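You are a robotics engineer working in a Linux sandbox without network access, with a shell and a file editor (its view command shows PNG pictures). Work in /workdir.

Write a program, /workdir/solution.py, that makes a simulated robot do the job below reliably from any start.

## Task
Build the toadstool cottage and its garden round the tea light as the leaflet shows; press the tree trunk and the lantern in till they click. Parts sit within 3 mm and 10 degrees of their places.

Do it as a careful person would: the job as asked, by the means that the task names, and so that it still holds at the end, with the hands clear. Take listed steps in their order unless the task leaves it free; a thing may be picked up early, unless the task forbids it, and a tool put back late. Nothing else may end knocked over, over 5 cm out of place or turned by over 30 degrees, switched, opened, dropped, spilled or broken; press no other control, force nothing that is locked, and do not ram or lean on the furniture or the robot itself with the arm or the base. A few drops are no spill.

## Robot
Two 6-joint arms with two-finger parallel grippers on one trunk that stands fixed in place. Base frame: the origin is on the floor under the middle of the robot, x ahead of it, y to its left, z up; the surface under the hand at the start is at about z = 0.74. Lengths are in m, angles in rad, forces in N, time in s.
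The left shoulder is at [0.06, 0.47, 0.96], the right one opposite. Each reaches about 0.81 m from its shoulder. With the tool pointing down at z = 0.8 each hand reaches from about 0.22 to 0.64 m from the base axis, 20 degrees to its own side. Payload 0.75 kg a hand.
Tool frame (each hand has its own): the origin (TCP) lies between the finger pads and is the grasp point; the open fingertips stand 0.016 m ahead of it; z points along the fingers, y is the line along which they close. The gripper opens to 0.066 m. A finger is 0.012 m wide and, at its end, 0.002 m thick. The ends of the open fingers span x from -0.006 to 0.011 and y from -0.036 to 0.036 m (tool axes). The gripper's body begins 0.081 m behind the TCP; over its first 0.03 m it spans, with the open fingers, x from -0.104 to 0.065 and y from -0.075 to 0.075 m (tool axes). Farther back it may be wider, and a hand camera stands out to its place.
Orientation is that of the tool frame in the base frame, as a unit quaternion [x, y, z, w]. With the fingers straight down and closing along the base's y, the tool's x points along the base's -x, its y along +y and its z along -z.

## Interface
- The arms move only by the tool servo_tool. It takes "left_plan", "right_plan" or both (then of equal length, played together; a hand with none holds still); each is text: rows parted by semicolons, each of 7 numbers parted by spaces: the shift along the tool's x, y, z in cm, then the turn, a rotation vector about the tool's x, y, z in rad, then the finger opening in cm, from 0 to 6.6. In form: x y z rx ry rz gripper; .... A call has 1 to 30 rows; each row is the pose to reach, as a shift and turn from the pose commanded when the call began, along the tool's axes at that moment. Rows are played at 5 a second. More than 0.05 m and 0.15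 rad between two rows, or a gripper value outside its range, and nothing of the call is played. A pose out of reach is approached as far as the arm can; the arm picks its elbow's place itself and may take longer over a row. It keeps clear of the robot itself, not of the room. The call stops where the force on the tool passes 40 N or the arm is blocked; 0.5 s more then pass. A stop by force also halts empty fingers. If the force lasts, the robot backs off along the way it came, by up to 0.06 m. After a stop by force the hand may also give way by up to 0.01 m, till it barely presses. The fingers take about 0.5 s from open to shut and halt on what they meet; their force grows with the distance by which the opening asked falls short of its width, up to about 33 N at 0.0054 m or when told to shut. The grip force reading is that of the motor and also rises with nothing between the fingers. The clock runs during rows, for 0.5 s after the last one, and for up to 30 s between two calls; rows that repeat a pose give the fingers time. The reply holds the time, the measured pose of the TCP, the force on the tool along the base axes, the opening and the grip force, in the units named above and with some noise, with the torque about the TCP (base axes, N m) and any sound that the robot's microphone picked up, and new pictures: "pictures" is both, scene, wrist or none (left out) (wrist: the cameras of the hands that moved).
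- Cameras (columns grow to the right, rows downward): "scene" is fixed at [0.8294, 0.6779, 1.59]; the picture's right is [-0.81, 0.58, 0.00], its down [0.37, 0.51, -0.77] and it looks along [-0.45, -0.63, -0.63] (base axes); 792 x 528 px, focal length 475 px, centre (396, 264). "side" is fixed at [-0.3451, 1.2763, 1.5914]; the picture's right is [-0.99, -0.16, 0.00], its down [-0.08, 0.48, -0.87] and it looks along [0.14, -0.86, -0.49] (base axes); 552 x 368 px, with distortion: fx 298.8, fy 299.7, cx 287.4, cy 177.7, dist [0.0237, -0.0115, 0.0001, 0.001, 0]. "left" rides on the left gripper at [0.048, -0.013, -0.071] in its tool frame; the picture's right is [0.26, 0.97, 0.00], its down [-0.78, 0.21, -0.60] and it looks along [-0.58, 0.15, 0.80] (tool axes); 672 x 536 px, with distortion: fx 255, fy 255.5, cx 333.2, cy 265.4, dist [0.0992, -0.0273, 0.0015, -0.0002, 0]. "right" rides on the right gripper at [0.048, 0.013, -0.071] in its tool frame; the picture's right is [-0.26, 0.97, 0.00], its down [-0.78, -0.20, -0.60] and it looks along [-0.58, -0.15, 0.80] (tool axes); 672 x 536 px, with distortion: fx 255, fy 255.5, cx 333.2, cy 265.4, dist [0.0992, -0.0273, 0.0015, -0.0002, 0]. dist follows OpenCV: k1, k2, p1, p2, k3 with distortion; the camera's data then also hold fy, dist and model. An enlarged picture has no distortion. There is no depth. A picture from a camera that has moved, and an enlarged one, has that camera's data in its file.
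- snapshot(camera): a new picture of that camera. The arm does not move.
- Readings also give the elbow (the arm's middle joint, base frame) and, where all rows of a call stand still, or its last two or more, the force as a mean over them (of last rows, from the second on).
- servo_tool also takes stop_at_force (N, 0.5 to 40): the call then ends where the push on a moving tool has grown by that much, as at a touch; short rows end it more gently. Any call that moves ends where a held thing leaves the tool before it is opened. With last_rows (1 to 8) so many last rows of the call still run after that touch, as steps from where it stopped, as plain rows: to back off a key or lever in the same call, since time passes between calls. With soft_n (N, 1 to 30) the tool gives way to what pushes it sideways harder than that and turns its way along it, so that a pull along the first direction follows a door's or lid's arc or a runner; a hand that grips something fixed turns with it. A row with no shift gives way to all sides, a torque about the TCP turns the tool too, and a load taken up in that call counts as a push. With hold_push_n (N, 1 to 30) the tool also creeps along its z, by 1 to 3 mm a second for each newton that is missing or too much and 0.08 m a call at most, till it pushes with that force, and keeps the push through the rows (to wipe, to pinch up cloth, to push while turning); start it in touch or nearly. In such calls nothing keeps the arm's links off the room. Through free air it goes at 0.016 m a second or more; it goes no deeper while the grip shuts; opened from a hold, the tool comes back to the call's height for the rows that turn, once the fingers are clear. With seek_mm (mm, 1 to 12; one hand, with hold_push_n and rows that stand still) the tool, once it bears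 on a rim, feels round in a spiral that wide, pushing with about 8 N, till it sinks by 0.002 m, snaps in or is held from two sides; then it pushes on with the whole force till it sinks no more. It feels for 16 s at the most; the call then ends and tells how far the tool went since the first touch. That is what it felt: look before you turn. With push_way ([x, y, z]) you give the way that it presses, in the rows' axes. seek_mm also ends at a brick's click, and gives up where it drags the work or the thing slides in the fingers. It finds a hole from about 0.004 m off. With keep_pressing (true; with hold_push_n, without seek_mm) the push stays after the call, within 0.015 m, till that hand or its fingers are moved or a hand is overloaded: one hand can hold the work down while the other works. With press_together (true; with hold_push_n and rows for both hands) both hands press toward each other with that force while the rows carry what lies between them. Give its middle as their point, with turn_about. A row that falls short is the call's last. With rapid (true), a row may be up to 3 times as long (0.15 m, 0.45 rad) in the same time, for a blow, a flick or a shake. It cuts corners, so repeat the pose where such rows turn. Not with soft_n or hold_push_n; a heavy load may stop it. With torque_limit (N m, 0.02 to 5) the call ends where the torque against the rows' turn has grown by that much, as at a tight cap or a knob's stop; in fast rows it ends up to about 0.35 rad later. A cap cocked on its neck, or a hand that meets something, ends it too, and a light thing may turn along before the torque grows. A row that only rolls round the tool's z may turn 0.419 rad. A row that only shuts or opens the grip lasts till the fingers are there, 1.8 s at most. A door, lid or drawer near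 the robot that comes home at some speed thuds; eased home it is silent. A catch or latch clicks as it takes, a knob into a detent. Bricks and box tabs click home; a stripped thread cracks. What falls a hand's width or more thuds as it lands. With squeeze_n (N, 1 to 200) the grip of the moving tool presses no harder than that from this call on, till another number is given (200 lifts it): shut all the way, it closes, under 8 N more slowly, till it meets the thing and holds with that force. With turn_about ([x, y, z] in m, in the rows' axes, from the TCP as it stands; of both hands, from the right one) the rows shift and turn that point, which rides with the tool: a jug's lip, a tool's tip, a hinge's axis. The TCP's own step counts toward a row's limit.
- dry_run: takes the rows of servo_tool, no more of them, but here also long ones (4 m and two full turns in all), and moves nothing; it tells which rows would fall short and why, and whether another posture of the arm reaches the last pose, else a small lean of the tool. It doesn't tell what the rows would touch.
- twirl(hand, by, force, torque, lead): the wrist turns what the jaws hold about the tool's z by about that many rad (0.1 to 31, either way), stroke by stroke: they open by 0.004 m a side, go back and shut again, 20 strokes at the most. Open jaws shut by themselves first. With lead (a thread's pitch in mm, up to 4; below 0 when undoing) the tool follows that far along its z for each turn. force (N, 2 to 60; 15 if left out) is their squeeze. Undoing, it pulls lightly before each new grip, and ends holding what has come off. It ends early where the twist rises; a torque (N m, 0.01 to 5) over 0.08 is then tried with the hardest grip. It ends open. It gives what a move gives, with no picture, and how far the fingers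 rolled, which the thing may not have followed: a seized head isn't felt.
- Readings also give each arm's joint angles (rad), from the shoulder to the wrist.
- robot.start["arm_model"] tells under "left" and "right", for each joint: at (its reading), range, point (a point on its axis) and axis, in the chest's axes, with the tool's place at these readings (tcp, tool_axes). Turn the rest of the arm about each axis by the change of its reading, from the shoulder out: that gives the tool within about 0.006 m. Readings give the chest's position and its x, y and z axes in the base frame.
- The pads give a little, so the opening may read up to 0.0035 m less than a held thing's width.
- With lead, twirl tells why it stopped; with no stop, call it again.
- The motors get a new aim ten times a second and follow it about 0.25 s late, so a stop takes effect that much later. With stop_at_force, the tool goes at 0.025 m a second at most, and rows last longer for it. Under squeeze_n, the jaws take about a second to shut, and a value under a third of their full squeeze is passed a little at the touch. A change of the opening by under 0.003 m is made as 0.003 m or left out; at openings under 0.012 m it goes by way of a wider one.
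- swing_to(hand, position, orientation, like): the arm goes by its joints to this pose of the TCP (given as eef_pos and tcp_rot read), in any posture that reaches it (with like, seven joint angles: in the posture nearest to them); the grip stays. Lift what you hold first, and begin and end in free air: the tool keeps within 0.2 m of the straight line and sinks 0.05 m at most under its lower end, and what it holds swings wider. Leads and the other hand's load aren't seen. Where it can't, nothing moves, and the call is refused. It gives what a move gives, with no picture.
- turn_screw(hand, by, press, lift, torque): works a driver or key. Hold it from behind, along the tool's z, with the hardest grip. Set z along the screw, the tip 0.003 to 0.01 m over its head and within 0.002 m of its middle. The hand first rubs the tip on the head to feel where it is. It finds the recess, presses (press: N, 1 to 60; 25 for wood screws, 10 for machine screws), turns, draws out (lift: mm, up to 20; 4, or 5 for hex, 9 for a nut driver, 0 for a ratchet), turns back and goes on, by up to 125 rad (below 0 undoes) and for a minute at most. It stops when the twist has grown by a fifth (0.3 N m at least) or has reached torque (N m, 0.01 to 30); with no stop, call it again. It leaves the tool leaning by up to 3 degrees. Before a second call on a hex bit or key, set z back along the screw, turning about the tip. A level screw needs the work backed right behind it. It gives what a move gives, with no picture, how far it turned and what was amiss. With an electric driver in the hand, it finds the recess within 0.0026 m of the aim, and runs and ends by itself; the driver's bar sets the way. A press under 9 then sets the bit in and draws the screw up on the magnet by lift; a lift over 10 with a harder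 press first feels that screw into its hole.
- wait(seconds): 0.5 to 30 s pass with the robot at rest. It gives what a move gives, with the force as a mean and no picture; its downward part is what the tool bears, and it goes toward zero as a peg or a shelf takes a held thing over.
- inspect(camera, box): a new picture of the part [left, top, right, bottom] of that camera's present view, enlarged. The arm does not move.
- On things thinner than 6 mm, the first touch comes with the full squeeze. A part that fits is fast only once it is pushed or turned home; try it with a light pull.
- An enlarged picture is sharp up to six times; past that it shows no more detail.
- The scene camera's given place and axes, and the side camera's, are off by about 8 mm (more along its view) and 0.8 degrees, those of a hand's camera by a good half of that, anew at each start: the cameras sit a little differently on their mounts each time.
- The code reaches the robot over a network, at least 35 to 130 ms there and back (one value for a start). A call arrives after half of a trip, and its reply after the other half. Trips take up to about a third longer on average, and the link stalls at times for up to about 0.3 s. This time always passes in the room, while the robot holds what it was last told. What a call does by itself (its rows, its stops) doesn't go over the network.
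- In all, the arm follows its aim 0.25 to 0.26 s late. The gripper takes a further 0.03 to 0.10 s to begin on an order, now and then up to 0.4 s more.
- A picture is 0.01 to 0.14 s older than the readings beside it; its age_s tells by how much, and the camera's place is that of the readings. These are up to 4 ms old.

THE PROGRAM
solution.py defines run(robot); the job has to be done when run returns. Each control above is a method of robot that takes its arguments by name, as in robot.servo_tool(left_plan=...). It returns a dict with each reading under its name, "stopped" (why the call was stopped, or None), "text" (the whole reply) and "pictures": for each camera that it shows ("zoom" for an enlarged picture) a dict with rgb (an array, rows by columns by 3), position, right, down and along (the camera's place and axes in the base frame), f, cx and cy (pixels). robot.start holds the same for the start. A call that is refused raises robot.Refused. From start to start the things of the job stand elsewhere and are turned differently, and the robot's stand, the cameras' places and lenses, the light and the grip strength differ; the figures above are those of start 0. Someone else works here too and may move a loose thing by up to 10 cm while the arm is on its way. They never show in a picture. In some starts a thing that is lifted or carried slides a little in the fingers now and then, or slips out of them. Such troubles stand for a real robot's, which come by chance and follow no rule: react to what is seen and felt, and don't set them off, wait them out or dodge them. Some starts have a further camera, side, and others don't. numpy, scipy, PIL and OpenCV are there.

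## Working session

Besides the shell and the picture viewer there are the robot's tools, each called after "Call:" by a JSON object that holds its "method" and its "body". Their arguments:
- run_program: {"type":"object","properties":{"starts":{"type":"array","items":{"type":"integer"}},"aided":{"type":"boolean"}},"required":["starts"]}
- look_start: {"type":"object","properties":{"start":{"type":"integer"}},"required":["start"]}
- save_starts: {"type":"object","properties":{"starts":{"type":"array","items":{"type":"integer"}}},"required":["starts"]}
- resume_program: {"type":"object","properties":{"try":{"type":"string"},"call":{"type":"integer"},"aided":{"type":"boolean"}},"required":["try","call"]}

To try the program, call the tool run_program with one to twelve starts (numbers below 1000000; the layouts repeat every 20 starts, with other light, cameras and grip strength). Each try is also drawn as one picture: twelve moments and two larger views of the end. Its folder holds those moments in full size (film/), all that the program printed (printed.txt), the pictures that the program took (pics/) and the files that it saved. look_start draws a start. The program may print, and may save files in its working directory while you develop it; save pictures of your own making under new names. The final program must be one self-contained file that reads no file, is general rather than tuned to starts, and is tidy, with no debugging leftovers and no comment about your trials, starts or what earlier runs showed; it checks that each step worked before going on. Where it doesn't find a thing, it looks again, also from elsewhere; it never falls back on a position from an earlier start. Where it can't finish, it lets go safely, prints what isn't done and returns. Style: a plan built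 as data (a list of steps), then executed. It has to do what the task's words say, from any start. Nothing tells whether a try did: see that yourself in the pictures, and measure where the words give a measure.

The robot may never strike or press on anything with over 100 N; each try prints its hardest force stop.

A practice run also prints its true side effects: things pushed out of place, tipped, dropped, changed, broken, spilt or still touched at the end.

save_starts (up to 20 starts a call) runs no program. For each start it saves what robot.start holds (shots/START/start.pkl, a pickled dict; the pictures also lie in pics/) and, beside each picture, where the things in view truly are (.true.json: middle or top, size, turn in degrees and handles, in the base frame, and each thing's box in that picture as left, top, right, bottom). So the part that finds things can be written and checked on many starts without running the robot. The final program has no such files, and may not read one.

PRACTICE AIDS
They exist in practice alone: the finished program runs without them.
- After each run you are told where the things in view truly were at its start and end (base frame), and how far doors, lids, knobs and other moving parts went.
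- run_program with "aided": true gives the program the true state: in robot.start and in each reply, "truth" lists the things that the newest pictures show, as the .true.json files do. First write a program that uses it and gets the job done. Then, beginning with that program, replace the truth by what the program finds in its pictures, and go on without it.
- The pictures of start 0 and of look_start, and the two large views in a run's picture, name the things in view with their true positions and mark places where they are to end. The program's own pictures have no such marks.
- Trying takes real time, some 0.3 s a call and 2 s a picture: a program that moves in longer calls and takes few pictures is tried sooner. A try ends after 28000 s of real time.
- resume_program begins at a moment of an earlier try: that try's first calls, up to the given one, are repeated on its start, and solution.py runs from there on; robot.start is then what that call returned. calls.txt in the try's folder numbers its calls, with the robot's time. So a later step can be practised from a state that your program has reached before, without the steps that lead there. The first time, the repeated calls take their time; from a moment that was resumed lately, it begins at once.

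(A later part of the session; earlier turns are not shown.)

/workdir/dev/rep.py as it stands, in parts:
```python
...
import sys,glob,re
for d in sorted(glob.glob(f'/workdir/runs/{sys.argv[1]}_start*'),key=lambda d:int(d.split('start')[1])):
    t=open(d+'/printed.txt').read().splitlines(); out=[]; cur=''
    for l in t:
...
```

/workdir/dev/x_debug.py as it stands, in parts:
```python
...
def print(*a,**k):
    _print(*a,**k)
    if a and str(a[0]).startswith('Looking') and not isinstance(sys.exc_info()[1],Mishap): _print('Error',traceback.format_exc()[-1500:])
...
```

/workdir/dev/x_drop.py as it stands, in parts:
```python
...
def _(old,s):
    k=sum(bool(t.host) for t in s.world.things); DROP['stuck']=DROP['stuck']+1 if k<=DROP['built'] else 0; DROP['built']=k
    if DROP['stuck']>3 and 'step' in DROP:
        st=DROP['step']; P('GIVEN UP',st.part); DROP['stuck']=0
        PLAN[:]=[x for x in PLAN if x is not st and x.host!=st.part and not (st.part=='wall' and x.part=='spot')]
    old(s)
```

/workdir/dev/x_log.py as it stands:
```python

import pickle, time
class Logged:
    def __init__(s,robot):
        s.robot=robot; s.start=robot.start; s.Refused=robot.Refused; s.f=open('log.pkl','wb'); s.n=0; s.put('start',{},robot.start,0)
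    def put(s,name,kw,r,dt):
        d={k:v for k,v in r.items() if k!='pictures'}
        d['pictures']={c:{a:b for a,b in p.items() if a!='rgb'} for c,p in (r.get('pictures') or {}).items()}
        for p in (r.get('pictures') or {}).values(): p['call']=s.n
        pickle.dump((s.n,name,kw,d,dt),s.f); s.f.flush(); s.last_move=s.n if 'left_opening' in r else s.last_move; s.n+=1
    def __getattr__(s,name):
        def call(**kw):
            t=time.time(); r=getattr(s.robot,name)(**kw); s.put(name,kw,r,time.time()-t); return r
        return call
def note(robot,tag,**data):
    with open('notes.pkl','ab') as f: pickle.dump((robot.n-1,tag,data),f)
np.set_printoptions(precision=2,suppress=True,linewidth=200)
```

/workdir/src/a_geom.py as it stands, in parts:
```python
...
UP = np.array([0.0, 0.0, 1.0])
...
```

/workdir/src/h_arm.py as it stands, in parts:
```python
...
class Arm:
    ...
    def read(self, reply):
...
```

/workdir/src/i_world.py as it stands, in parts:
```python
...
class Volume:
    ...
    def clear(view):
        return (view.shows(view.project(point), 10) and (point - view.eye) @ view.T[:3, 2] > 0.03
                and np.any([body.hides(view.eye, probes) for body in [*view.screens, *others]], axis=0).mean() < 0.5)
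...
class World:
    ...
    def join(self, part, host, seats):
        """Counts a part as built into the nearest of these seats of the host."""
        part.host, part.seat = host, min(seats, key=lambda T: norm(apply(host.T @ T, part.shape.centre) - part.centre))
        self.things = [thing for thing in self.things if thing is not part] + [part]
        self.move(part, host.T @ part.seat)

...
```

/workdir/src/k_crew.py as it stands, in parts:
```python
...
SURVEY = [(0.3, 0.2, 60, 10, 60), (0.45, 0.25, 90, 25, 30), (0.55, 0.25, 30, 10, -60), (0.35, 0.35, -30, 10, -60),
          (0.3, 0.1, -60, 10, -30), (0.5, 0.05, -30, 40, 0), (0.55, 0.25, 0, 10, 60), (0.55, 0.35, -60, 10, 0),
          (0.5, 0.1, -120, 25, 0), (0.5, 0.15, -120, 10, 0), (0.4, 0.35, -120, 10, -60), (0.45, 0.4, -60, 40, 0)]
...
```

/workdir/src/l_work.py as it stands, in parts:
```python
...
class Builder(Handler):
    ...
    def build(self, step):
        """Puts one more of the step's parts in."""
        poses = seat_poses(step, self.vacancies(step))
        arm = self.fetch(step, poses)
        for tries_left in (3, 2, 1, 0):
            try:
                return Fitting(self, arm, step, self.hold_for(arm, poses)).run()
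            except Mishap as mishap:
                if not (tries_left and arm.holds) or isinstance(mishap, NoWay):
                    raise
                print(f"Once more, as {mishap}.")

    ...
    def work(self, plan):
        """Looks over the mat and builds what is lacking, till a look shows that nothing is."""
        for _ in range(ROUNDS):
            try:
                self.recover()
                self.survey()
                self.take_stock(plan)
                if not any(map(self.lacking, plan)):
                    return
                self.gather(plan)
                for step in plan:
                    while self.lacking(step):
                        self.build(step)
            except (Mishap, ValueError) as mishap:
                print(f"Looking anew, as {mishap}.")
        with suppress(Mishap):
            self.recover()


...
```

```bash
cd /workdir && cat > dev/rep2.py <<'E'
# rep2.py RUN [starts] : drops and what followed
import sys,glob,re
for d in sorted(glob.glob(f'/workdir/runs/{sys.argv[1]}_start*'),key=lambda d:int(d.split('start')[1])):
    if sys.argv[2:] and d.split('start')[1] not in sys.argv[2:]: continue
    t=open(d+'/printed.txt').read().splitlines(); print('##',d.split('/')[-1]); seg=[]; ok=[]
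    def flush(done):
        if not seg: return
        if done and len(seg)<=2 and seg[0].startswith('DROP'): ok.append(seg[0][5:])
        elif any(not s.startswith(('once','SURP')) for s in seg):
            out=[]
            for s in seg:
                k=re.sub(r'S\d+@\d+ ','',s)
                if not any(k==re.sub(r'S\d+@\d+ ','',o) for o in out[-2:]): out.append(s)
            print('  ',' | '.join(out)[:900],'=> '+(done or 'END'))
        seg.clear()
    for l in t:
        n=l.split()[0] if l.split() else ''
        if 'DROPPED' in l: seg.append('DROP '+l.split('DROPPED ')[1])
        elif l.startswith('Looking anew') and 'DROP' not in l: seg.append(l[17:70].replace('the ',''))
        elif l.startswith('Once more'): seg.append('once '+l[14:50].replace('the ',''))
        elif ' SURVEY ' in l and seg:
            m=re.search(r'SURVEY (\d+) new: (.*) lack (.*) moved',l); seg.append(f"S{m[1]}@{n[1:-1]} "+re.sub(r"\.0|[' ]",'',m[2])[1:-1]+(' LACK'+m[3].replace("'",'') if m[3]!='[]' else ''))
        elif 'GIVEN UP' in l: flush(l.split('] ')[1])
        elif 'SEATED' in l: flush('seated '+l.split('SEATED ')[1].split(' d(')[0])
    flush(''); print('   fine:',', '.join(ok))
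E
dev/py dev/rep2.py 027
```

```text
## 027_start61
   left arm was stopped: stopped in row 13 (left han | S103@297  | DROP window | S104@362 (window,[483,-90,74],44) => seated window
   spot is not in its seat. | S107@746  => seated spot
   fine: tea light, door, roof, spot, large tier, small tier, lantern
## 027_start62
   DROP window | S102@291 (window,[606,13,50],54) | there is no way to take window to its place. | S103@317  => GIVEN UP window
   DROP spot | S107@657  LACK[window, spot] | spot has not been found. | S108@682 (spot,[655,121,10],114) LACK[window] | there is no way to take spot to its place. | S109@706  LACK[window] | fingers don't get round spot. => GIVEN UP spot
   DROP fence | S113@1181 (fence,[558,-10,24],94) LACK[window] | fence is not in its seat. | S114@1267 (fence,[559,-10,24],92) LACK[window] => seated fence
   fence is not where it was expected. | S115@1365 (spot,[582,36,87],37),(spot,[607,8,91],35),(spot,[609,62,91],35) LACK[window, fence] | fence has not been found. | S116@1391 (fence,[762,129,-8],60) LACK[window] | there is no way to take fence to its place. | S117@1416  LACK[window, fence] | fence has not been found. | S118@1440 (fence,[762,116,-6],60) LACK[window] | there is no way to take fence to its place. => GIVEN UP fence
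   fine: window, large tier, lantern
## 027_start64
   DROP roof | base has not been found again. | S105@403 (roof,[468,82,51],52),(block,[515,-232,8],4) => seated roof
   DROP large tier | S107@840 (largetier,[498,14,28],180) | large tier can't be taken in right way. | S108@940  => GIVEN UP large tier
   medium tier is not in its seat. | S112@1316  | medium tier is not where it was expected. | S113@1406 (mediumtier,[552,4,48],0) | medium tier is not in its seat. | S114@1457  => GIVEN UP medium tier
   DROP fence | S116@1733 (fence,[507,118,36],37) | there is no way to take fence to its place. | S117@1758  => GIVEN UP fence
   lantern has not clicked. | S121@1906  => seated lantern
   fine: tea light, trunk
## 027_start66
   DROP window | S103@342 (window,[542,48,73],46) | window is not where it was expected. | S104@401 (window,[469,182,7],90) => seated window
   spot has not been found. | S109@953  LACK[spot] | S112@1029 (spot,[607,-239,21],74) | there is no way to take spot to its place. => GIVEN UP spot
   small tier can't be put there as it is held. | S115@1371  LACK[spot] | DROP small tier | S116@1417 (smalltier,[552,-129,12],0) LACK[spot] => seated small tier
   DROP fence | S117@1508  LACK[fence, spot] | once base is not where it was expecte | once fence has shifted in fingers | fence can't be put there as it is held. | S118@1590 (fence,[382,-156,4],93),(fence,[473,-23,31],12) LACK[spot] | right arm was stopped: stopped in row 6 (right ha | S119@1632 (spot,[393,-51,10],179),(fence,[382,-156,4],92) LACK[spot] | once right arm was stopped: stopped i | fence can't be put there as it is held. | S120@1696 (fence,[441,-51,28],7),(spot,[463,-51,20],5) LACK[roof, fence, spot] => seated fence
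   roof has not been found. => GIVEN UP roof
   once wall is not where it was expecte | wall is not where it was expected. | S122@1802 (wall,[473,97,34],21),(window,[495,112,30],20) LACK[roof, window, fence, spot] | once wall doesn't go into its seat. | wall doesn't go into its seat. | S123@2420 (window,[382,-162,33],2),(window,[357,-119,32],178),(spot,[463,-50,20],20) LACK[roof, fence, spot] | once wall doesn't go into its seat. | wall doesn't go into its seat. => END
   fine: tea light, wall, roof, spot, spot, spot, medium tier
## 027_start67
   spot is not where it was expected. | S101@63 (window,[294,217,11],1),(window,[364,90,10],179) LACK[spot] => seated tea light
   right arm was stopped: stopped in row 8 (right ha | S104@382 (roof,[459,-144,25],0),(rack,[540,279,8],1) LACK[spot] | DROP roof | S105@431 (roof,[408,85,51],52),(rack,[218,-411,-13],32),(fence,[540,-105,22],0) LACK[spot] => seated roof
   spot has not been found. | S107@729 (spot,[480,110,91],63) => seated spot
   DROP trunk | S108@822  LACK[trunk, spot] | spot has not been found. | S109@848 (trunk,[490,6,46],0) LACK[spot] | S110@873 (spot,[699,-171,99],57) | spot is not where it was expected. | S111@907  => GIVEN UP spot
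   DROP large tier | S114@1076 (largetier,[447,-63,8],180) LACK[spot] | large tier can't be taken in right way. | S115@1167  LACK[spot] => GIVEN UP large tier
   medium tier is not in its seat. | S119@1553  LACK[spot] => GIVEN UP medium tier
   fine: wall, window, spot, trunk, lantern
## 027_start68
   spot has not been found. | S109@803 (spot,[477,106,9],96) => seated spot
   DROP small tier | S111@1119 (smalltier,[553,-61,8],118) | there is no way to take small tier to its place. | S112@1145  => GIVEN UP small tier
   DROP fence | S116@1341  LACK[fence] | fence has not been found. => GIVEN UP fence
   fine: tea light, wall, door, window, roof, spot, spot, spot, trunk
## 027_start70
   spot is not where it was expected. | S104@443 (spot,[639,398,0],178) | DROP spot | S105@520 (spot,[441,-120,9],93) => seated spot
   DROP fence | S106@887 (fence,[476,-22,34],13) | left arm was stopped: stopped in row 5 (left hand | S107@953 (fence,[359,-140,3],91) => seated fence
   fine: window, window, roof
## 027_start71
   window is not where it was expected. | S103@287 (window,[353,-142,7],89) | DROP window | S104@337 (window,[496,-76,50],149),(window,[383,8,10],178) => seated window
   there is no way to take window to its place. | S105@429  => GIVEN UP window
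   DROP fence | S115@1249  LACK[window, fence] | fence has not been found. | S116@1274 (fence,[445,-34,38],1) LACK[window] => seated fence
   fine: tea light, wall, roof, spot, spot, medium tier, fence
## 027_start73
   DROP window | S102@280 (window,[537,48,48],3),(window,[332,-121,10],180) | window is not in its seat. | S103@397  LACK[window] | window lies otherwise than it seemed. => seated window
   window has not been found. | S105@525  LACK[window] | S107@575 (window,[542,59,53],1) => seated window
   DROP spot | S109@930  LACK[spot] | once spot has shifted in fingers. | spot can't be put there as it is held. | S110@1061  LACK[spot] => seated spot
   spot has not been found. | S111@1135  LACK[spot] | S114@1212 (spot,[601,-235,32],80) | spot is not where it was expected. => GIVEN UP spot
   DROP trunk | S116@1289 (trunk,[604,-114,6],93) LACK[spot] | there is no way to take trunk to its place. | S117@1315  LACK[spot] => GIVEN UP trunk
   fence is not where it was expected. | S120@1491 (fence,[379,-176,4],90),(spot,[761,-221,99],52) => seated fence
   fine: wall, spot, lantern
## 027_start74
   DROP window | S103@335 (window,[483,-72,27],90) | there is no way to take window to its place. | S104@361  => GIVEN UP window
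   DROP spot | S108@648  LACK[spot] | spot has not been found. => GIVEN UP spot
   large tier is not where it was expected. | S113@831 (largetier,[349,149,8],1) LACK[spot] => seated large tier
   DROP fence | S115@1101 (window,[483,-72,27],89),(spot,[753,-197,84],54) LACK[fence] | fence has not been found. | S116@1127  LACK[fence, spot] | S117@1153 (window,[483,-72,27],89) LACK[fence, spot] | fence has not been found. | S118@1178  LACK[fence, spot] => GIVEN UP fence
   fine: wall, door, small tier
## 027_start76
   DROP window | S103@334 (window,[538,96,53],138) | window is not in its seat. | S104@420 (window,[542,109,71],6) => seated window
   there is no way to take window to its place. | S105@496 (window,[537,96,52],41) | S106@520 (window,[537,96,52],140) | there is no way to take window to its place. | S107@546 (window,[537,96,52],40) | S108@571 (window,[537,96,52],39) | there is no way to take window to its place. => GIVEN UP window
   DROP large tier | S111@1023 (largetier,[503,36,28],180) LACK[window] | large tier can't be taken in right way. | S112@1112 (spot,[504,132,71],68),(spot,[532,121,94],39) LACK[window, spot] | once roof is not where it was expecte | roof is not where it was expected. | S113@1181 (spot,[508,143,51],98),(roof,[529,101,56],120),(window,[541,60,53],175) LACK[spot] | there is no way to take roof to its place. | S114@1207 (spot,[544,129,91],56) LACK[window, spot] => GIVEN UP roof
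   large tier can't be taken in right way. | S116@1323 (window,[538,96,52],147),(spot,[504,163,10],180),(spot,[576,209,10],179),(spot,[544,127,90],55) LACK[roof] | S117@1410 (window,[541,59,52],78),(spot,[544,127,91],58),(spot,[576,210,10],179) LACK[roof] | large tier can't be taken in right way. | S118@1506 (spot,[576,209,9],175) LACK[roof, window] => GIVEN UP large tier
   DROP medium tier | S120@1645 (mediumtier,[676,56,-2],180) LACK[roof, window] | there is no way to take medium tier to its place. | S121@1671  LACK[roof, tea light, window] | tea light has not been found. | S122@1696 (roof,[527,132,72],66),(spot,[576,209,10],179) LACK[tea light, window] => GIVEN UP tea light
   there is no way to take medium tier to its place. => END
   fine: wall, door, trunk
## 027_start77
   DROP door | S101@158  LACK[door] | door has not been found. | S102@184 (window,[442,293,10],1),(door,[508,74,45],180) | there is no way to take door to its place. | S103@208 (window,[315,-267,10],0),(spot,[372,120,10],4) | S104@234 (window,[442,293,11],1),(window,[315,-267,10],0) | there is no way to take door to its place. => GIVEN UP door
   spot is not where it was expected. | S108@719 (spot,[461,-45,9],99) LACK[door] | DROP spot | S109@785 (spot,[492,213,10],180) LACK[door] => seated spot
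   once roof is not where it was expecte | roof is not where it was expected. | S114@1527 (roof,[554,197,22],135),(spot,[529,225,10],180) LACK[door, spot] | there is no way to take roof to its place. | S115@1553 (door,[508,74,45],0) LACK[spot] | S116@1579  LACK[spot] | there is no way to take roof to its place. => GIVEN UP roof
   fine: spot, spot, medium tier, fence, lantern
```

```bash
cd /workdir; ls; ls src dev; wc -l src/*.py; cat dev/go; cat dev/mk.py
```

```text
dev
pics
runs
shots
solution.py
src
start0
dev:
V.pkl
aims.py
ba.pkl
col.pkl
colstats.py
cover.py
dims.py
dims2.py
ed.py
fingers.py
go
lib.py
locshots.py
logs.py
mk.py
mont.py
ms.py
off.py
par
pp.py
py
rep.py
rep2.py
rm.py
shots.pkl
showv.py
st.py
sv.py
t_cal.py
t_fall.py
t_fallplan.py
t_find.py
t_fit.py
t_lag.py
t_plan.py
t_rand.py
t_re.py
t_watch.py
tile.py
top.py
w_1.pkl
w_12.pkl
w_15.pkl
w_2.pkl
w_4.pkl
w_5.pkl
w_6.pkl
w_8.pkl
when.py
x_common.py
x_debug.py
x_drop.py
x_grid.py
x_log.py

src:
a_geom.py
b_shape.py
c_view.py
d_parts.py
e_fit.py
f_kinematics.py
g_hand.py
h_arm.py
i_world.py
j_plan.py
k_crew.py
l_work.py
    94 src/a_geom.py
   188 src/b_shape.py
   165 src/c_view.py
   194 src/d_parts.py
   147 src/e_fit.py
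   172 src/f_kinematics.py
    26 src/g_hand.py
   265 src/h_arm.py
   288 src/i_world.py
   261 src/j_plan.py
   210 src/k_crew.py
   407 src/l_work.py
  2417 total
#!/bin/bash
# go [run k [until]] : debug build; with run and k it resumes there
cd /workdir
if [ -n "$2" ]; then
  dev/py -c "
import pickle,re
st=pickle.load(open('runs/$1/state%02d.pkl'%$2,'rb')); c=st.get('call')
try: off=int(open('runs/$1/offset').read())
except: off=0
print('resume $1 at call',c and c+off)
open('/tmp/res.py','w').write('RESUME=(\"$1\",$2); UNTIL=${3:-99}; open(\"offset\",\"w\").write(\"%s\")\n'%((c or ${CALL:-0})+off))"
else echo "UNTIL=${1:-99}" > /tmp/res.py; fi
dev/py dev/mk.py dev/x_debug.py /tmp/res.py
import glob,sys
src=''.join(open(f).read() for f in sorted(glob.glob('/workdir/src/*.py')))
if len(sys.argv)>1: src+=open('/workdir/dev/x_log.py').read()+''.join(open(f).read() for f in sys.argv[1:])
open('/workdir/solution.py','w').write(src); compile(src,'s','exec'); print(len(src.splitlines()),'lines')
```

```bash
cd /workdir; cat src/l_work.py
```

```text
# ---------------------------------------------------------------- taking and placing

SQUEEZE, FULL_SQUEEZE, CLICK_FORCE = 20, 200, 31
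# How far a thing may be turned and shifted from where it is expected.
UNSEEN, IN_HAND, STEADY = (15 * DEG, 2 * MM), (6 * DEG, 2 * MM), (0.7 * DEG, 0.7 * MM)
SEATED = 12 * DEG, 2.5 * MM
HOVER = 4.5 * MM        # how far over the mouth of its seat a part is lined up
UNCLICKED = 0.7 * MM    # a part that has not clicked stands higher than this over its seat
# The leeways to plan with, and whether a part may be moved with no plan for the rest of its way.
ATTEMPTS = [(0.0, False), *product((0.3, 0.6, 0.9), (False, True))]
ROUNDS = 24


class Surprise(Mishap):
    """A closer look has shown a thing to lie otherwise than it was planned for."""


class Handler(Crew):
    def study(self, arm, thing, hold, doubt):
        """Adds a close look to what is known of a loose thing."""
        views = self.look(arm, corners(thing))
        self.measure(thing, views, doubt, thing.views)
        thing.views = thing.views[-6:] + views[1:]
        if thing.strays(hold.pose.T, 7 * DEG, 3 * MM):
            raise Surprise(f"the {thing.name} lies otherwise than it seemed")

    def line_up(self, arm, goal, axis):
        """Brings the point between the fingertips to the goal, as the camera sees it; gives where it has got to."""
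        for attempt in range(6):
            pad = arm.view.tool @ pose(p=PAD)
            step = difference(goal, pad)
            step[:3] *= norm(step[:3]) > (1.5 + 0.5 * attempt) * DEG
            if not step[:3].any() and norm(sideways(step[3:], axis)) < (0.9 + 0.15 * attempt) * MM and norm(step[3:]) < 5 * MM:
                return pad[:3, 3]
            arm.settle(step, pad[:3, 3], axis, 0.7 * MM)
            arm.look()
        raise Mishap(f"the {arm.side} hand can't be lined up")

    def grasp(self, arm, thing, hold, squeeze=SQUEEZE):
        """Looks at a thing from two sides, and shuts the fingers on it."""
        grasp, axis = inverse(thing.T) @ hold.tool, hold.pose.axis
        rise = axis * ((corners(thing) @ axis).max() - (corners(*fingers(hold.tool, hold.opening)) @ axis).min() + 6 * MM)
        self.park(self.other(arm))
        self.watch(arm, thing, arm.foresee(shifted(hold.tool, rise)))
        self.study(arm, thing, hold, UNSEEN)
        self.travel(arm, shifted(thing.T @ grasp, rise + 2 * MM * axis), axis, span=hold.opening, pictures="wrist")
        self.study(arm, thing, hold, UNSEEN)
        lead = np.zeros(3)
        for attempt in range(5):
            goal = shifted(thing.T @ grasp @ pose(p=PAD), lead)
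            pad = self.line_up(arm, shifted(goal, rise), axis)
            arm.slide(goal[:3, 3] - pad, pad, 4 * MM, pictures="wrist")
            self.measure(thing, self.look(arm, corners(thing)), (1 * DEG, 0.7 * MM))
            miss = apply(thing.T @ grasp, PAD) - apply(arm.view.tool, PAD)
            if norm(miss) < (2 + 0.3 * attempt) * MM:
                break
            lead += np.clip(0.6 * miss, -1.5 * MM, 1.5 * MM)
            arm.slide(rise, pad, 4 * MM, pictures="wrist")
            arm.look()
        else:
            raise Mishap(f"the fingers don't get round the {thing.name}")
        grip, thing.views = inverse(arm.view.tool) @ thing.T, []
        try:
            arm.play([arm.aim] * 3, span=0, squeeze_n=squeeze)
            if not -4.5 * MM < arm.opening - hold.width < 3 * MM:
                raise Mishap(f"the fingers have not closed on the {thing.name}")
        except Mishap:
            arm.play([arm.aim] * 3, span=hold.opening)
            raise
        arm.held, arm.grip, arm.width = thing, grip, arm.opening

    def lift(self, arm, axis):
        arm.slide(axis * 35 * MM, arm.held.centre, 4 * MM, pictures="wrist")
        self.check_grip(arm, self.look(arm, corners(arm.held)), (3 * DEG, 1.5 * MM))

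    def check_grip(self, arm, views, doubt=IN_HAND):
        arm.held.T = arm.view.tool @ arm.grip
        self.measure(arm.held, views, doubt)
        arm.grip = inverse(arm.view.tool) @ arm.held.T

    def hold_for(self, arm, poses):
        """How the hand can bring what it holds to one of these poses."""
        grasps = Grasps(arm.held.shape, [(inverse(arm.grip), min(arm.opening + 1.5 * MM, WIDE_OPEN - 8 * MM), 0.0)])
        grasps.fitting[0] = True
        leg = best_leg([Station(self.world, arm, arm.held, grasps, poses, leeway=1.0)])
        if not leg.holds:
            raise NoWay(f"the {arm.held.name} can't be put there as it is held")
        return leg.holds[0]

    def let_go(self, arm, hold):
        thing, arm.held = arm.held, None
        arm.play([arm.aim] * 3, span=hold.opening)
        arm.slide(hold.pose.axis * 25 * MM, thing.centre, 4 * MM, pictures="wrist")

    def put_down(self, arm, poses=()):
        """Puts what the arm holds on the mat: at one of these poses if it can, else in any way."""
        thing = arm.held
        as_held = layovers(self.world, thing, [tuple(-thing.T[2, :3]), tuple(arm.grip[2, :3])], 8 * MM, 7.0)
        others = [replace(entry, cost=entry.cost + 10) for entry in sum(resting_poses(self.world, thing), as_held)]
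        hold = self.hold_for(arm, [*poses, *others])
        self.park(self.other(arm))
        self.travel(arm, shifted(hold.tool, 10 * MM * UP), pictures="wrist")
        with suppress(Mishap):
            self.check_grip(arm, self.look(arm, corners(thing)))
        lowest = corners(thing, *fingers(arm.tool, arm.opening))[:, 2].min()
        arm.slide(-UP * (lowest + 1 * MM), thing.centre)
        self.let_go(arm, hold)
        thing.T, thing.moves = thing.kind.settled(thing.T), thing.moves + 1


class Fitting:
    """Brings the part in an arm's hand into its seat, while the other arm's camera watches."""

    def __init__(self, crew, arm, step, hold):
        self.crew, self.arm, self.step, self.hold = crew, arm, step, hold
        self.part, self.host = arm.held, crew.world.named(step.host)[0]
        self.seat, self.planned = inverse(self.host.T) @ hold.pose.T, arm.grip
        for listener in crew.arms:
            listener.heard = ""

    @property
    def goal(self):
        return self.part.kind.nearest(self.host.T @ self.seat, self.part.T)

    @property
    def axis(self):
        return self.goal[:3, 2]

    @property
    def foot(self):
        return self.part.T[:3, 3]

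    @property
    def height(self):
        return (self.foot - self.goal[:3, 3]) @ self.axis

    @property
    def aside(self):
        return norm(sideways(self.foot - self.goal[:3, 3], self.axis))

    @property
    def entered(self):
        return self.height < self.step.depth - 2 * MM and self.aside < 2.5 * MM

    @property
    def clicked(self):
        return any(sound in arm.heard for arm in self.crew.arms for sound in ("snap", "click"))

    def sight(self):
        """Measures the part from both hands, against its host or, where that is hidden, against what carries the host."""
        crew, points, landmark = self.crew, corners(self.part, Body(self.part.shape, self.goal)), self.host
        own, other = crew.look(self.arm, points), crew.look(crew.other(self.arm), points)
        while landmark.host and not crew.world.in_sight(landmark, own + other):
            landmark = landmark.host
        if landmark.host:
            landmark.straighten()
        crew.measure(landmark, own + other, STEADY)
        crew.anchor(own, landmark)
        crew.anchor(other, landmark)
        if self.arm.held:
            crew.check_grip(self.arm, own + other)
        else:
            crew.measure(self.part, own + other, IN_HAND)

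    def arrive(self):
        crew, arm, hold = self.crew, self.arm, self.hold
        crew.park(crew.other(arm))
        if not self.entered:
            crew.travel(arm, shifted(hold.tool, self.axis * (hold.pose.run + HOVER + 4 * MM)), self.axis)
        swept = [body for rise in (0, hold.pose.run + 30 * MM) for body in hand(shifted(hold.tool, self.axis * rise), hold.opening)]
        crew.watch(crew.other(arm), self.part, arm.foresee(arm.tool), swept)
        self.sight()

    def dip(self):
        """Lowers the part a little way into the mouth of its seat, unless it meets the rim."""
        for _ in range(2):
            self.arm.slide(self.axis * (self.step.depth - 4.5 * MM - self.height), self.foot, pictures="wrist")
            self.sight()
            if self.entered or self.height > self.step.depth - 0.8 * MM:
                return

    def enter(self):
        """Lines the part up over the mouth of its seat and lowers it, till it has gone in."""
        arm, depth, failures = self.arm, self.step.depth, 0
        for attempt in range(14):
            if self.entered:
                return
            if self.part.strays(arm.view.tool @ self.planned, 9 * DEG, 3 * MM):
                raise Mishap(f"the {self.part.name} has shifted in the fingers")
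            miss = difference(shifted(self.goal, self.axis * (depth + HOVER)), self.part.T)
            miss[:3] *= norm(miss[:3]) > (1.5 + 0.25 * attempt) * DEG
            if miss[:3].any() or self.aside > (0.6 + 0.05 * attempt) * MM or self.height < depth + 0.7 * MM:
                dither = sideways(self.crew.random.normal(size=3), self.axis) * min(failures * 0.15, 0.5) * MM
                arm.settle(miss + np.r_[0, 0, 0, dither], self.foot, self.axis, 0.45 * MM)
            else:
                over = arm.aim
                self.dip()
                if self.entered:
                    return
                arm.slide(self.axis * (depth + HOVER - self.height), self.foot)
                arm.play(arm.approach(over, self.axis))
                failures += 1
            self.sight()
        raise Mishap(f"the {self.part.name} doesn't go into its seat")

    def push(self, most):
        """Presses along the axis with a growing force, till there is a click, the fingers slip or the force is reached."""
        arm, lag = self.arm, self.arm.aim - self.arm.angles
        bearing = room(fingers(shifted(arm.tool, -5 * MM * self.axis), arm.opening + 3.5 * MM), [self.part], MM) < 0
        lowest = apply(arm.tool, PAD) @ self.axis - max(self.height, 0) - (7 * MM if bearing else 1.5 * MM)
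        for force in np.linspace(0, most, int(most / 3) + 2)[1:]:
            if not self.clicked and apply(arm.tool, PAD) @ self.axis > lowest:
                arm.press(-self.axis * force, self.foot)
        arm.play([*eased([arm.aim, arm.angles + lag]), arm.angles + lag])

    def lower(self):
        """Takes the part down as far as the fingers may go."""
        drop = self.hold.pose.drop
        if self.height > drop + 0.5 * MM:
            self.arm.slide(self.axis * (drop - 1.5 * MM - self.height), self.foot, pictures="wrist")
            self.sight()
        if self.step.click:
            self.push(CLICK_FORCE)
        elif self.height > drop + 1.5 * MM:
            self.push(8)

    def poke(self):
        """Presses on a part that has stuck on its way, with the fingers closed so far that they bear on its top."""
        arm, span = self.arm, max(self.hold.width - 8 * MM, 0)
        rises = np.arange(-25, 30) * MM
        clear = [room(fingers(shifted(arm.tool, self.axis * rise), span), [self.part], MM) > 0 for rise in rises]
        touch = rises[max((k for k, free in enumerate(clear) if not free), default=0)]
        arm.slide(self.axis * max(touch + 4 * MM, 0), self.foot)
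        arm.play([arm.aim] * 3, span=span)
        arm.slide(self.axis * (min(touch, -4 * MM) - min(self.height, self.hold.pose.drop)), self.foot)
        self.push(6)
        arm.slide(self.axis * 20 * MM, self.foot, 4 * MM, pictures="wrist")
        self.sight()

    def check(self):
        """Looks whether the part that has been let go sits in its seat, and helps it down if it has stuck."""
        part, held_at = self.part, self.part.T
        try:
            part.T = self.goal
            self.sight()
        except Mishap:
            part.T = held_at
            self.sight()
        if self.step.click and not self.clicked and self.height > UNCLICKED:
            raise Mishap(f"the {part.name} has not clicked")
        if part.strays(self.goal, *SEATED) and self.entered and self.height > 0:
            self.poke()
        if part.strays(self.goal, *SEATED):
            raise Mishap(f"the {part.name} is not in its seat")
        self.crew.world.join(part, self.host, self.step.seats)

    def run(self):
        try:
            self.arrive()
            self.enter()
        except Mishap:
            if self.step.click and self.entered:
                self.crew.let_go(self.arm, self.hold)
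            elif -HOVER < self.height < self.step.depth + 2 * HOVER and self.aside < 15 * MM:
                with suppress(Mishap):
                    self.arm.slide(self.axis * (max(self.step.depth - self.height, 0) + 12 * MM), self.foot, 4 * MM)
            raise
        try:
            self.lower()
        finally:
            self.crew.let_go(self.arm, self.hold)
        self.check()


class Builder(Handler):
    def host_of(self, step):
        """The thing that takes the step's parts, if it is ready for them."""
        return next((thing for thing in self.world.named(step.host) if thing.host or thing.name == "base"), None)

    def loose(self, step):
        return [part for part in self.world.named(step.part) if not part.host]

    def lacking(self, step):
        return len(step.seats) - sum(bool(part.host) for part in self.world.named(step.part))

    def vacancies(self, step):
        if not self.host_of(step):
            raise Mishap(f"the {step.host} has not been found")
        taken = [part.T[:3, 3] for part in self.world.named(step.part) if part.host]
        return [T for T in self.host_of(step).T @ step.seats if all(norm(place - T[:3, 3]) > 8 * MM for place in taken)]

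    def take_stock(self, plan):
        """Counts as built what is found to sit in its seat, unless it has to click."""
        for step in plan:
            for part in self.loose(step) if self.host_of(step) and not step.click else ():
                if not all(part.strays(T, *SEATED) for T in self.vacancies(step)):
                    self.world.join(part, self.host_of(step), step.seats)

    def is_lodged(self, part, step):
        """Whether a loose part sticks in one of the step's seats."""
        feet = [apply(inverse(T), part.T[:3, 3]) for T in self.vacancies(step) if angle_between(T[:3, 2], part.T[:3, 2]) < 20 * DEG]
        return any(norm(foot[:2]) < 2.5 * MM and -3 * MM < foot[2] < step.depth - 2 * MM for foot in feet)

    def start_of(self, part, step):
        return Pose(part.T, part.T[:3, 2] if self.is_lodged(part, step) else UP)

    def choose(self, step, poses):
        """A loose part of the step, and the leg that takes it to one of the poses or on the way there."""
        loose = sorted(self.loose(step), key=lambda part: (not self.is_lodged(part, step), -abs(part.centre[1])))
        for (leeway, by_stages), part in product(ATTEMPTS, loose):
            if by_stages and part.moves > 2 * leeway and leeway < 0.9:
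                continue
            start, leeway = self.start_of(part, step), max(leeway, 0.3 * min(part.moves, 2))
            if by_stages:
                places = [replace(entry, cost=entry.cost + 2 * part.moves * self.random.random())
                          for entry in sum(resting_poses(self.world, part), [])]
                leg = direct_leg(self.world, self.arms, part, [[start], places], leeway)
            elif step.click and self.is_lodged(part, step):
                leg = direct_leg(self.world, self.arms, part, [[start], poses], leeway, firm=leeway < 0.9)
            else:
                leg = first_leg(self.world, self.arms, part, start, poses, leeway)
            if leg.holds:
                return part, leg
        raise Mishap(f"there is no way to take the {step.part} to its place" if loose else f"the {step.part} has not been found")

    def fetch(self, step, poses):
        """Takes a loose part of the step into a hand that can bring it to one of the poses, and gives that arm."""
        for _ in range(6):
            part, leg = self.choose(step, poses)
            arm, (start, end) = leg.arm, leg.holds
            with suppress(Surprise):
                self.grasp(arm, part, start, FULL_SQUEEZE if step.click else SQUEEZE)
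                if step.click and self.is_lodged(part, step):
                    return arm
                self.lift(arm, start.pose.axis)
                if end.pose.final:
                    return arm
                self.put_down(arm, [end.pose])
        raise Mishap(f"the {step.part} can't be taken in the right way")

    def gather(self, plan):
        """Moves those parts to freer places that the growing cottage would shut off."""
        future = World(self.world.mat, self.world.leaflets)
        future.things = list(self.world.things)
        for step in plan:
            for part in self.loose(step):
                start = [Pose(part.T, UP)]
                later = direct_leg(future, self.arms, part, [start], 0.0).cost
                if later > 3 and later > 2.5 + direct_leg(self.world, self.arms, part, [start], 0.5).cost:
                    leg = direct_leg(self.world, self.arms, part, [start, sum(resting_poses(self.world, part), [])], 0.5)
                    if leg.holds and part.moves < 2:
                        self.grasp(leg.arm, part, leg.holds[0])
                        self.lift(leg.arm, UP)
                        self.put_down(leg.arm, [leg.holds[1].pose])
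            if future.named(step.host):
                future.things += [Thing(step.part, T) for T in future.named(step.host)[-1].T @ step.seats]

    def build(self, step):
        """Puts one more of the step's parts in."""
        poses = seat_poses(step, self.vacancies(step))
        arm = self.fetch(step, poses)
        for tries_left in (3, 2, 1, 0):
            try:
                return Fitting(self, arm, step, self.hold_for(arm, poses)).run()
            except Mishap as mishap:
                if not (tries_left and arm.holds) or isinstance(mishap, NoWay):
                    raise
                print(f"Once more, as {mishap}.")

    def recover(self):
        """Gets both hands empty and clear."""
        for arm in self.arms:
            if arm.holds:
                self.put_down(arm)
            arm.held = None
        for arm in sorted(self.arms, key=lambda arm: -arm.tool[2, 3]):
            try:
                self.park(arm)
            except NoWay:
                arm.swing(REST)

    def work(self, plan):
        """Looks over the mat and builds what is lacking, till a look shows that nothing is."""
        for _ in range(ROUNDS):
            try:
                self.recover()
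                self.survey()
                self.take_stock(plan)
                if not any(map(self.lacking, plan)):
                    return
                self.gather(plan)
                for step in plan:
                    while self.lacking(step):
                        self.build(step)
            except (Mishap, ValueError) as mishap:
                print(f"Looking anew, as {mishap}.")
        with suppress(Mishap):
            self.recover()


def run(robot):
    builder = Builder(robot)
    builder.work(PLAN)
    undone = [step.part for step in PLAN if builder.lacking(step)]
    print(f"Not done: {', '.join(undone)}." if undone else "The cottage and its garden are built.")
```

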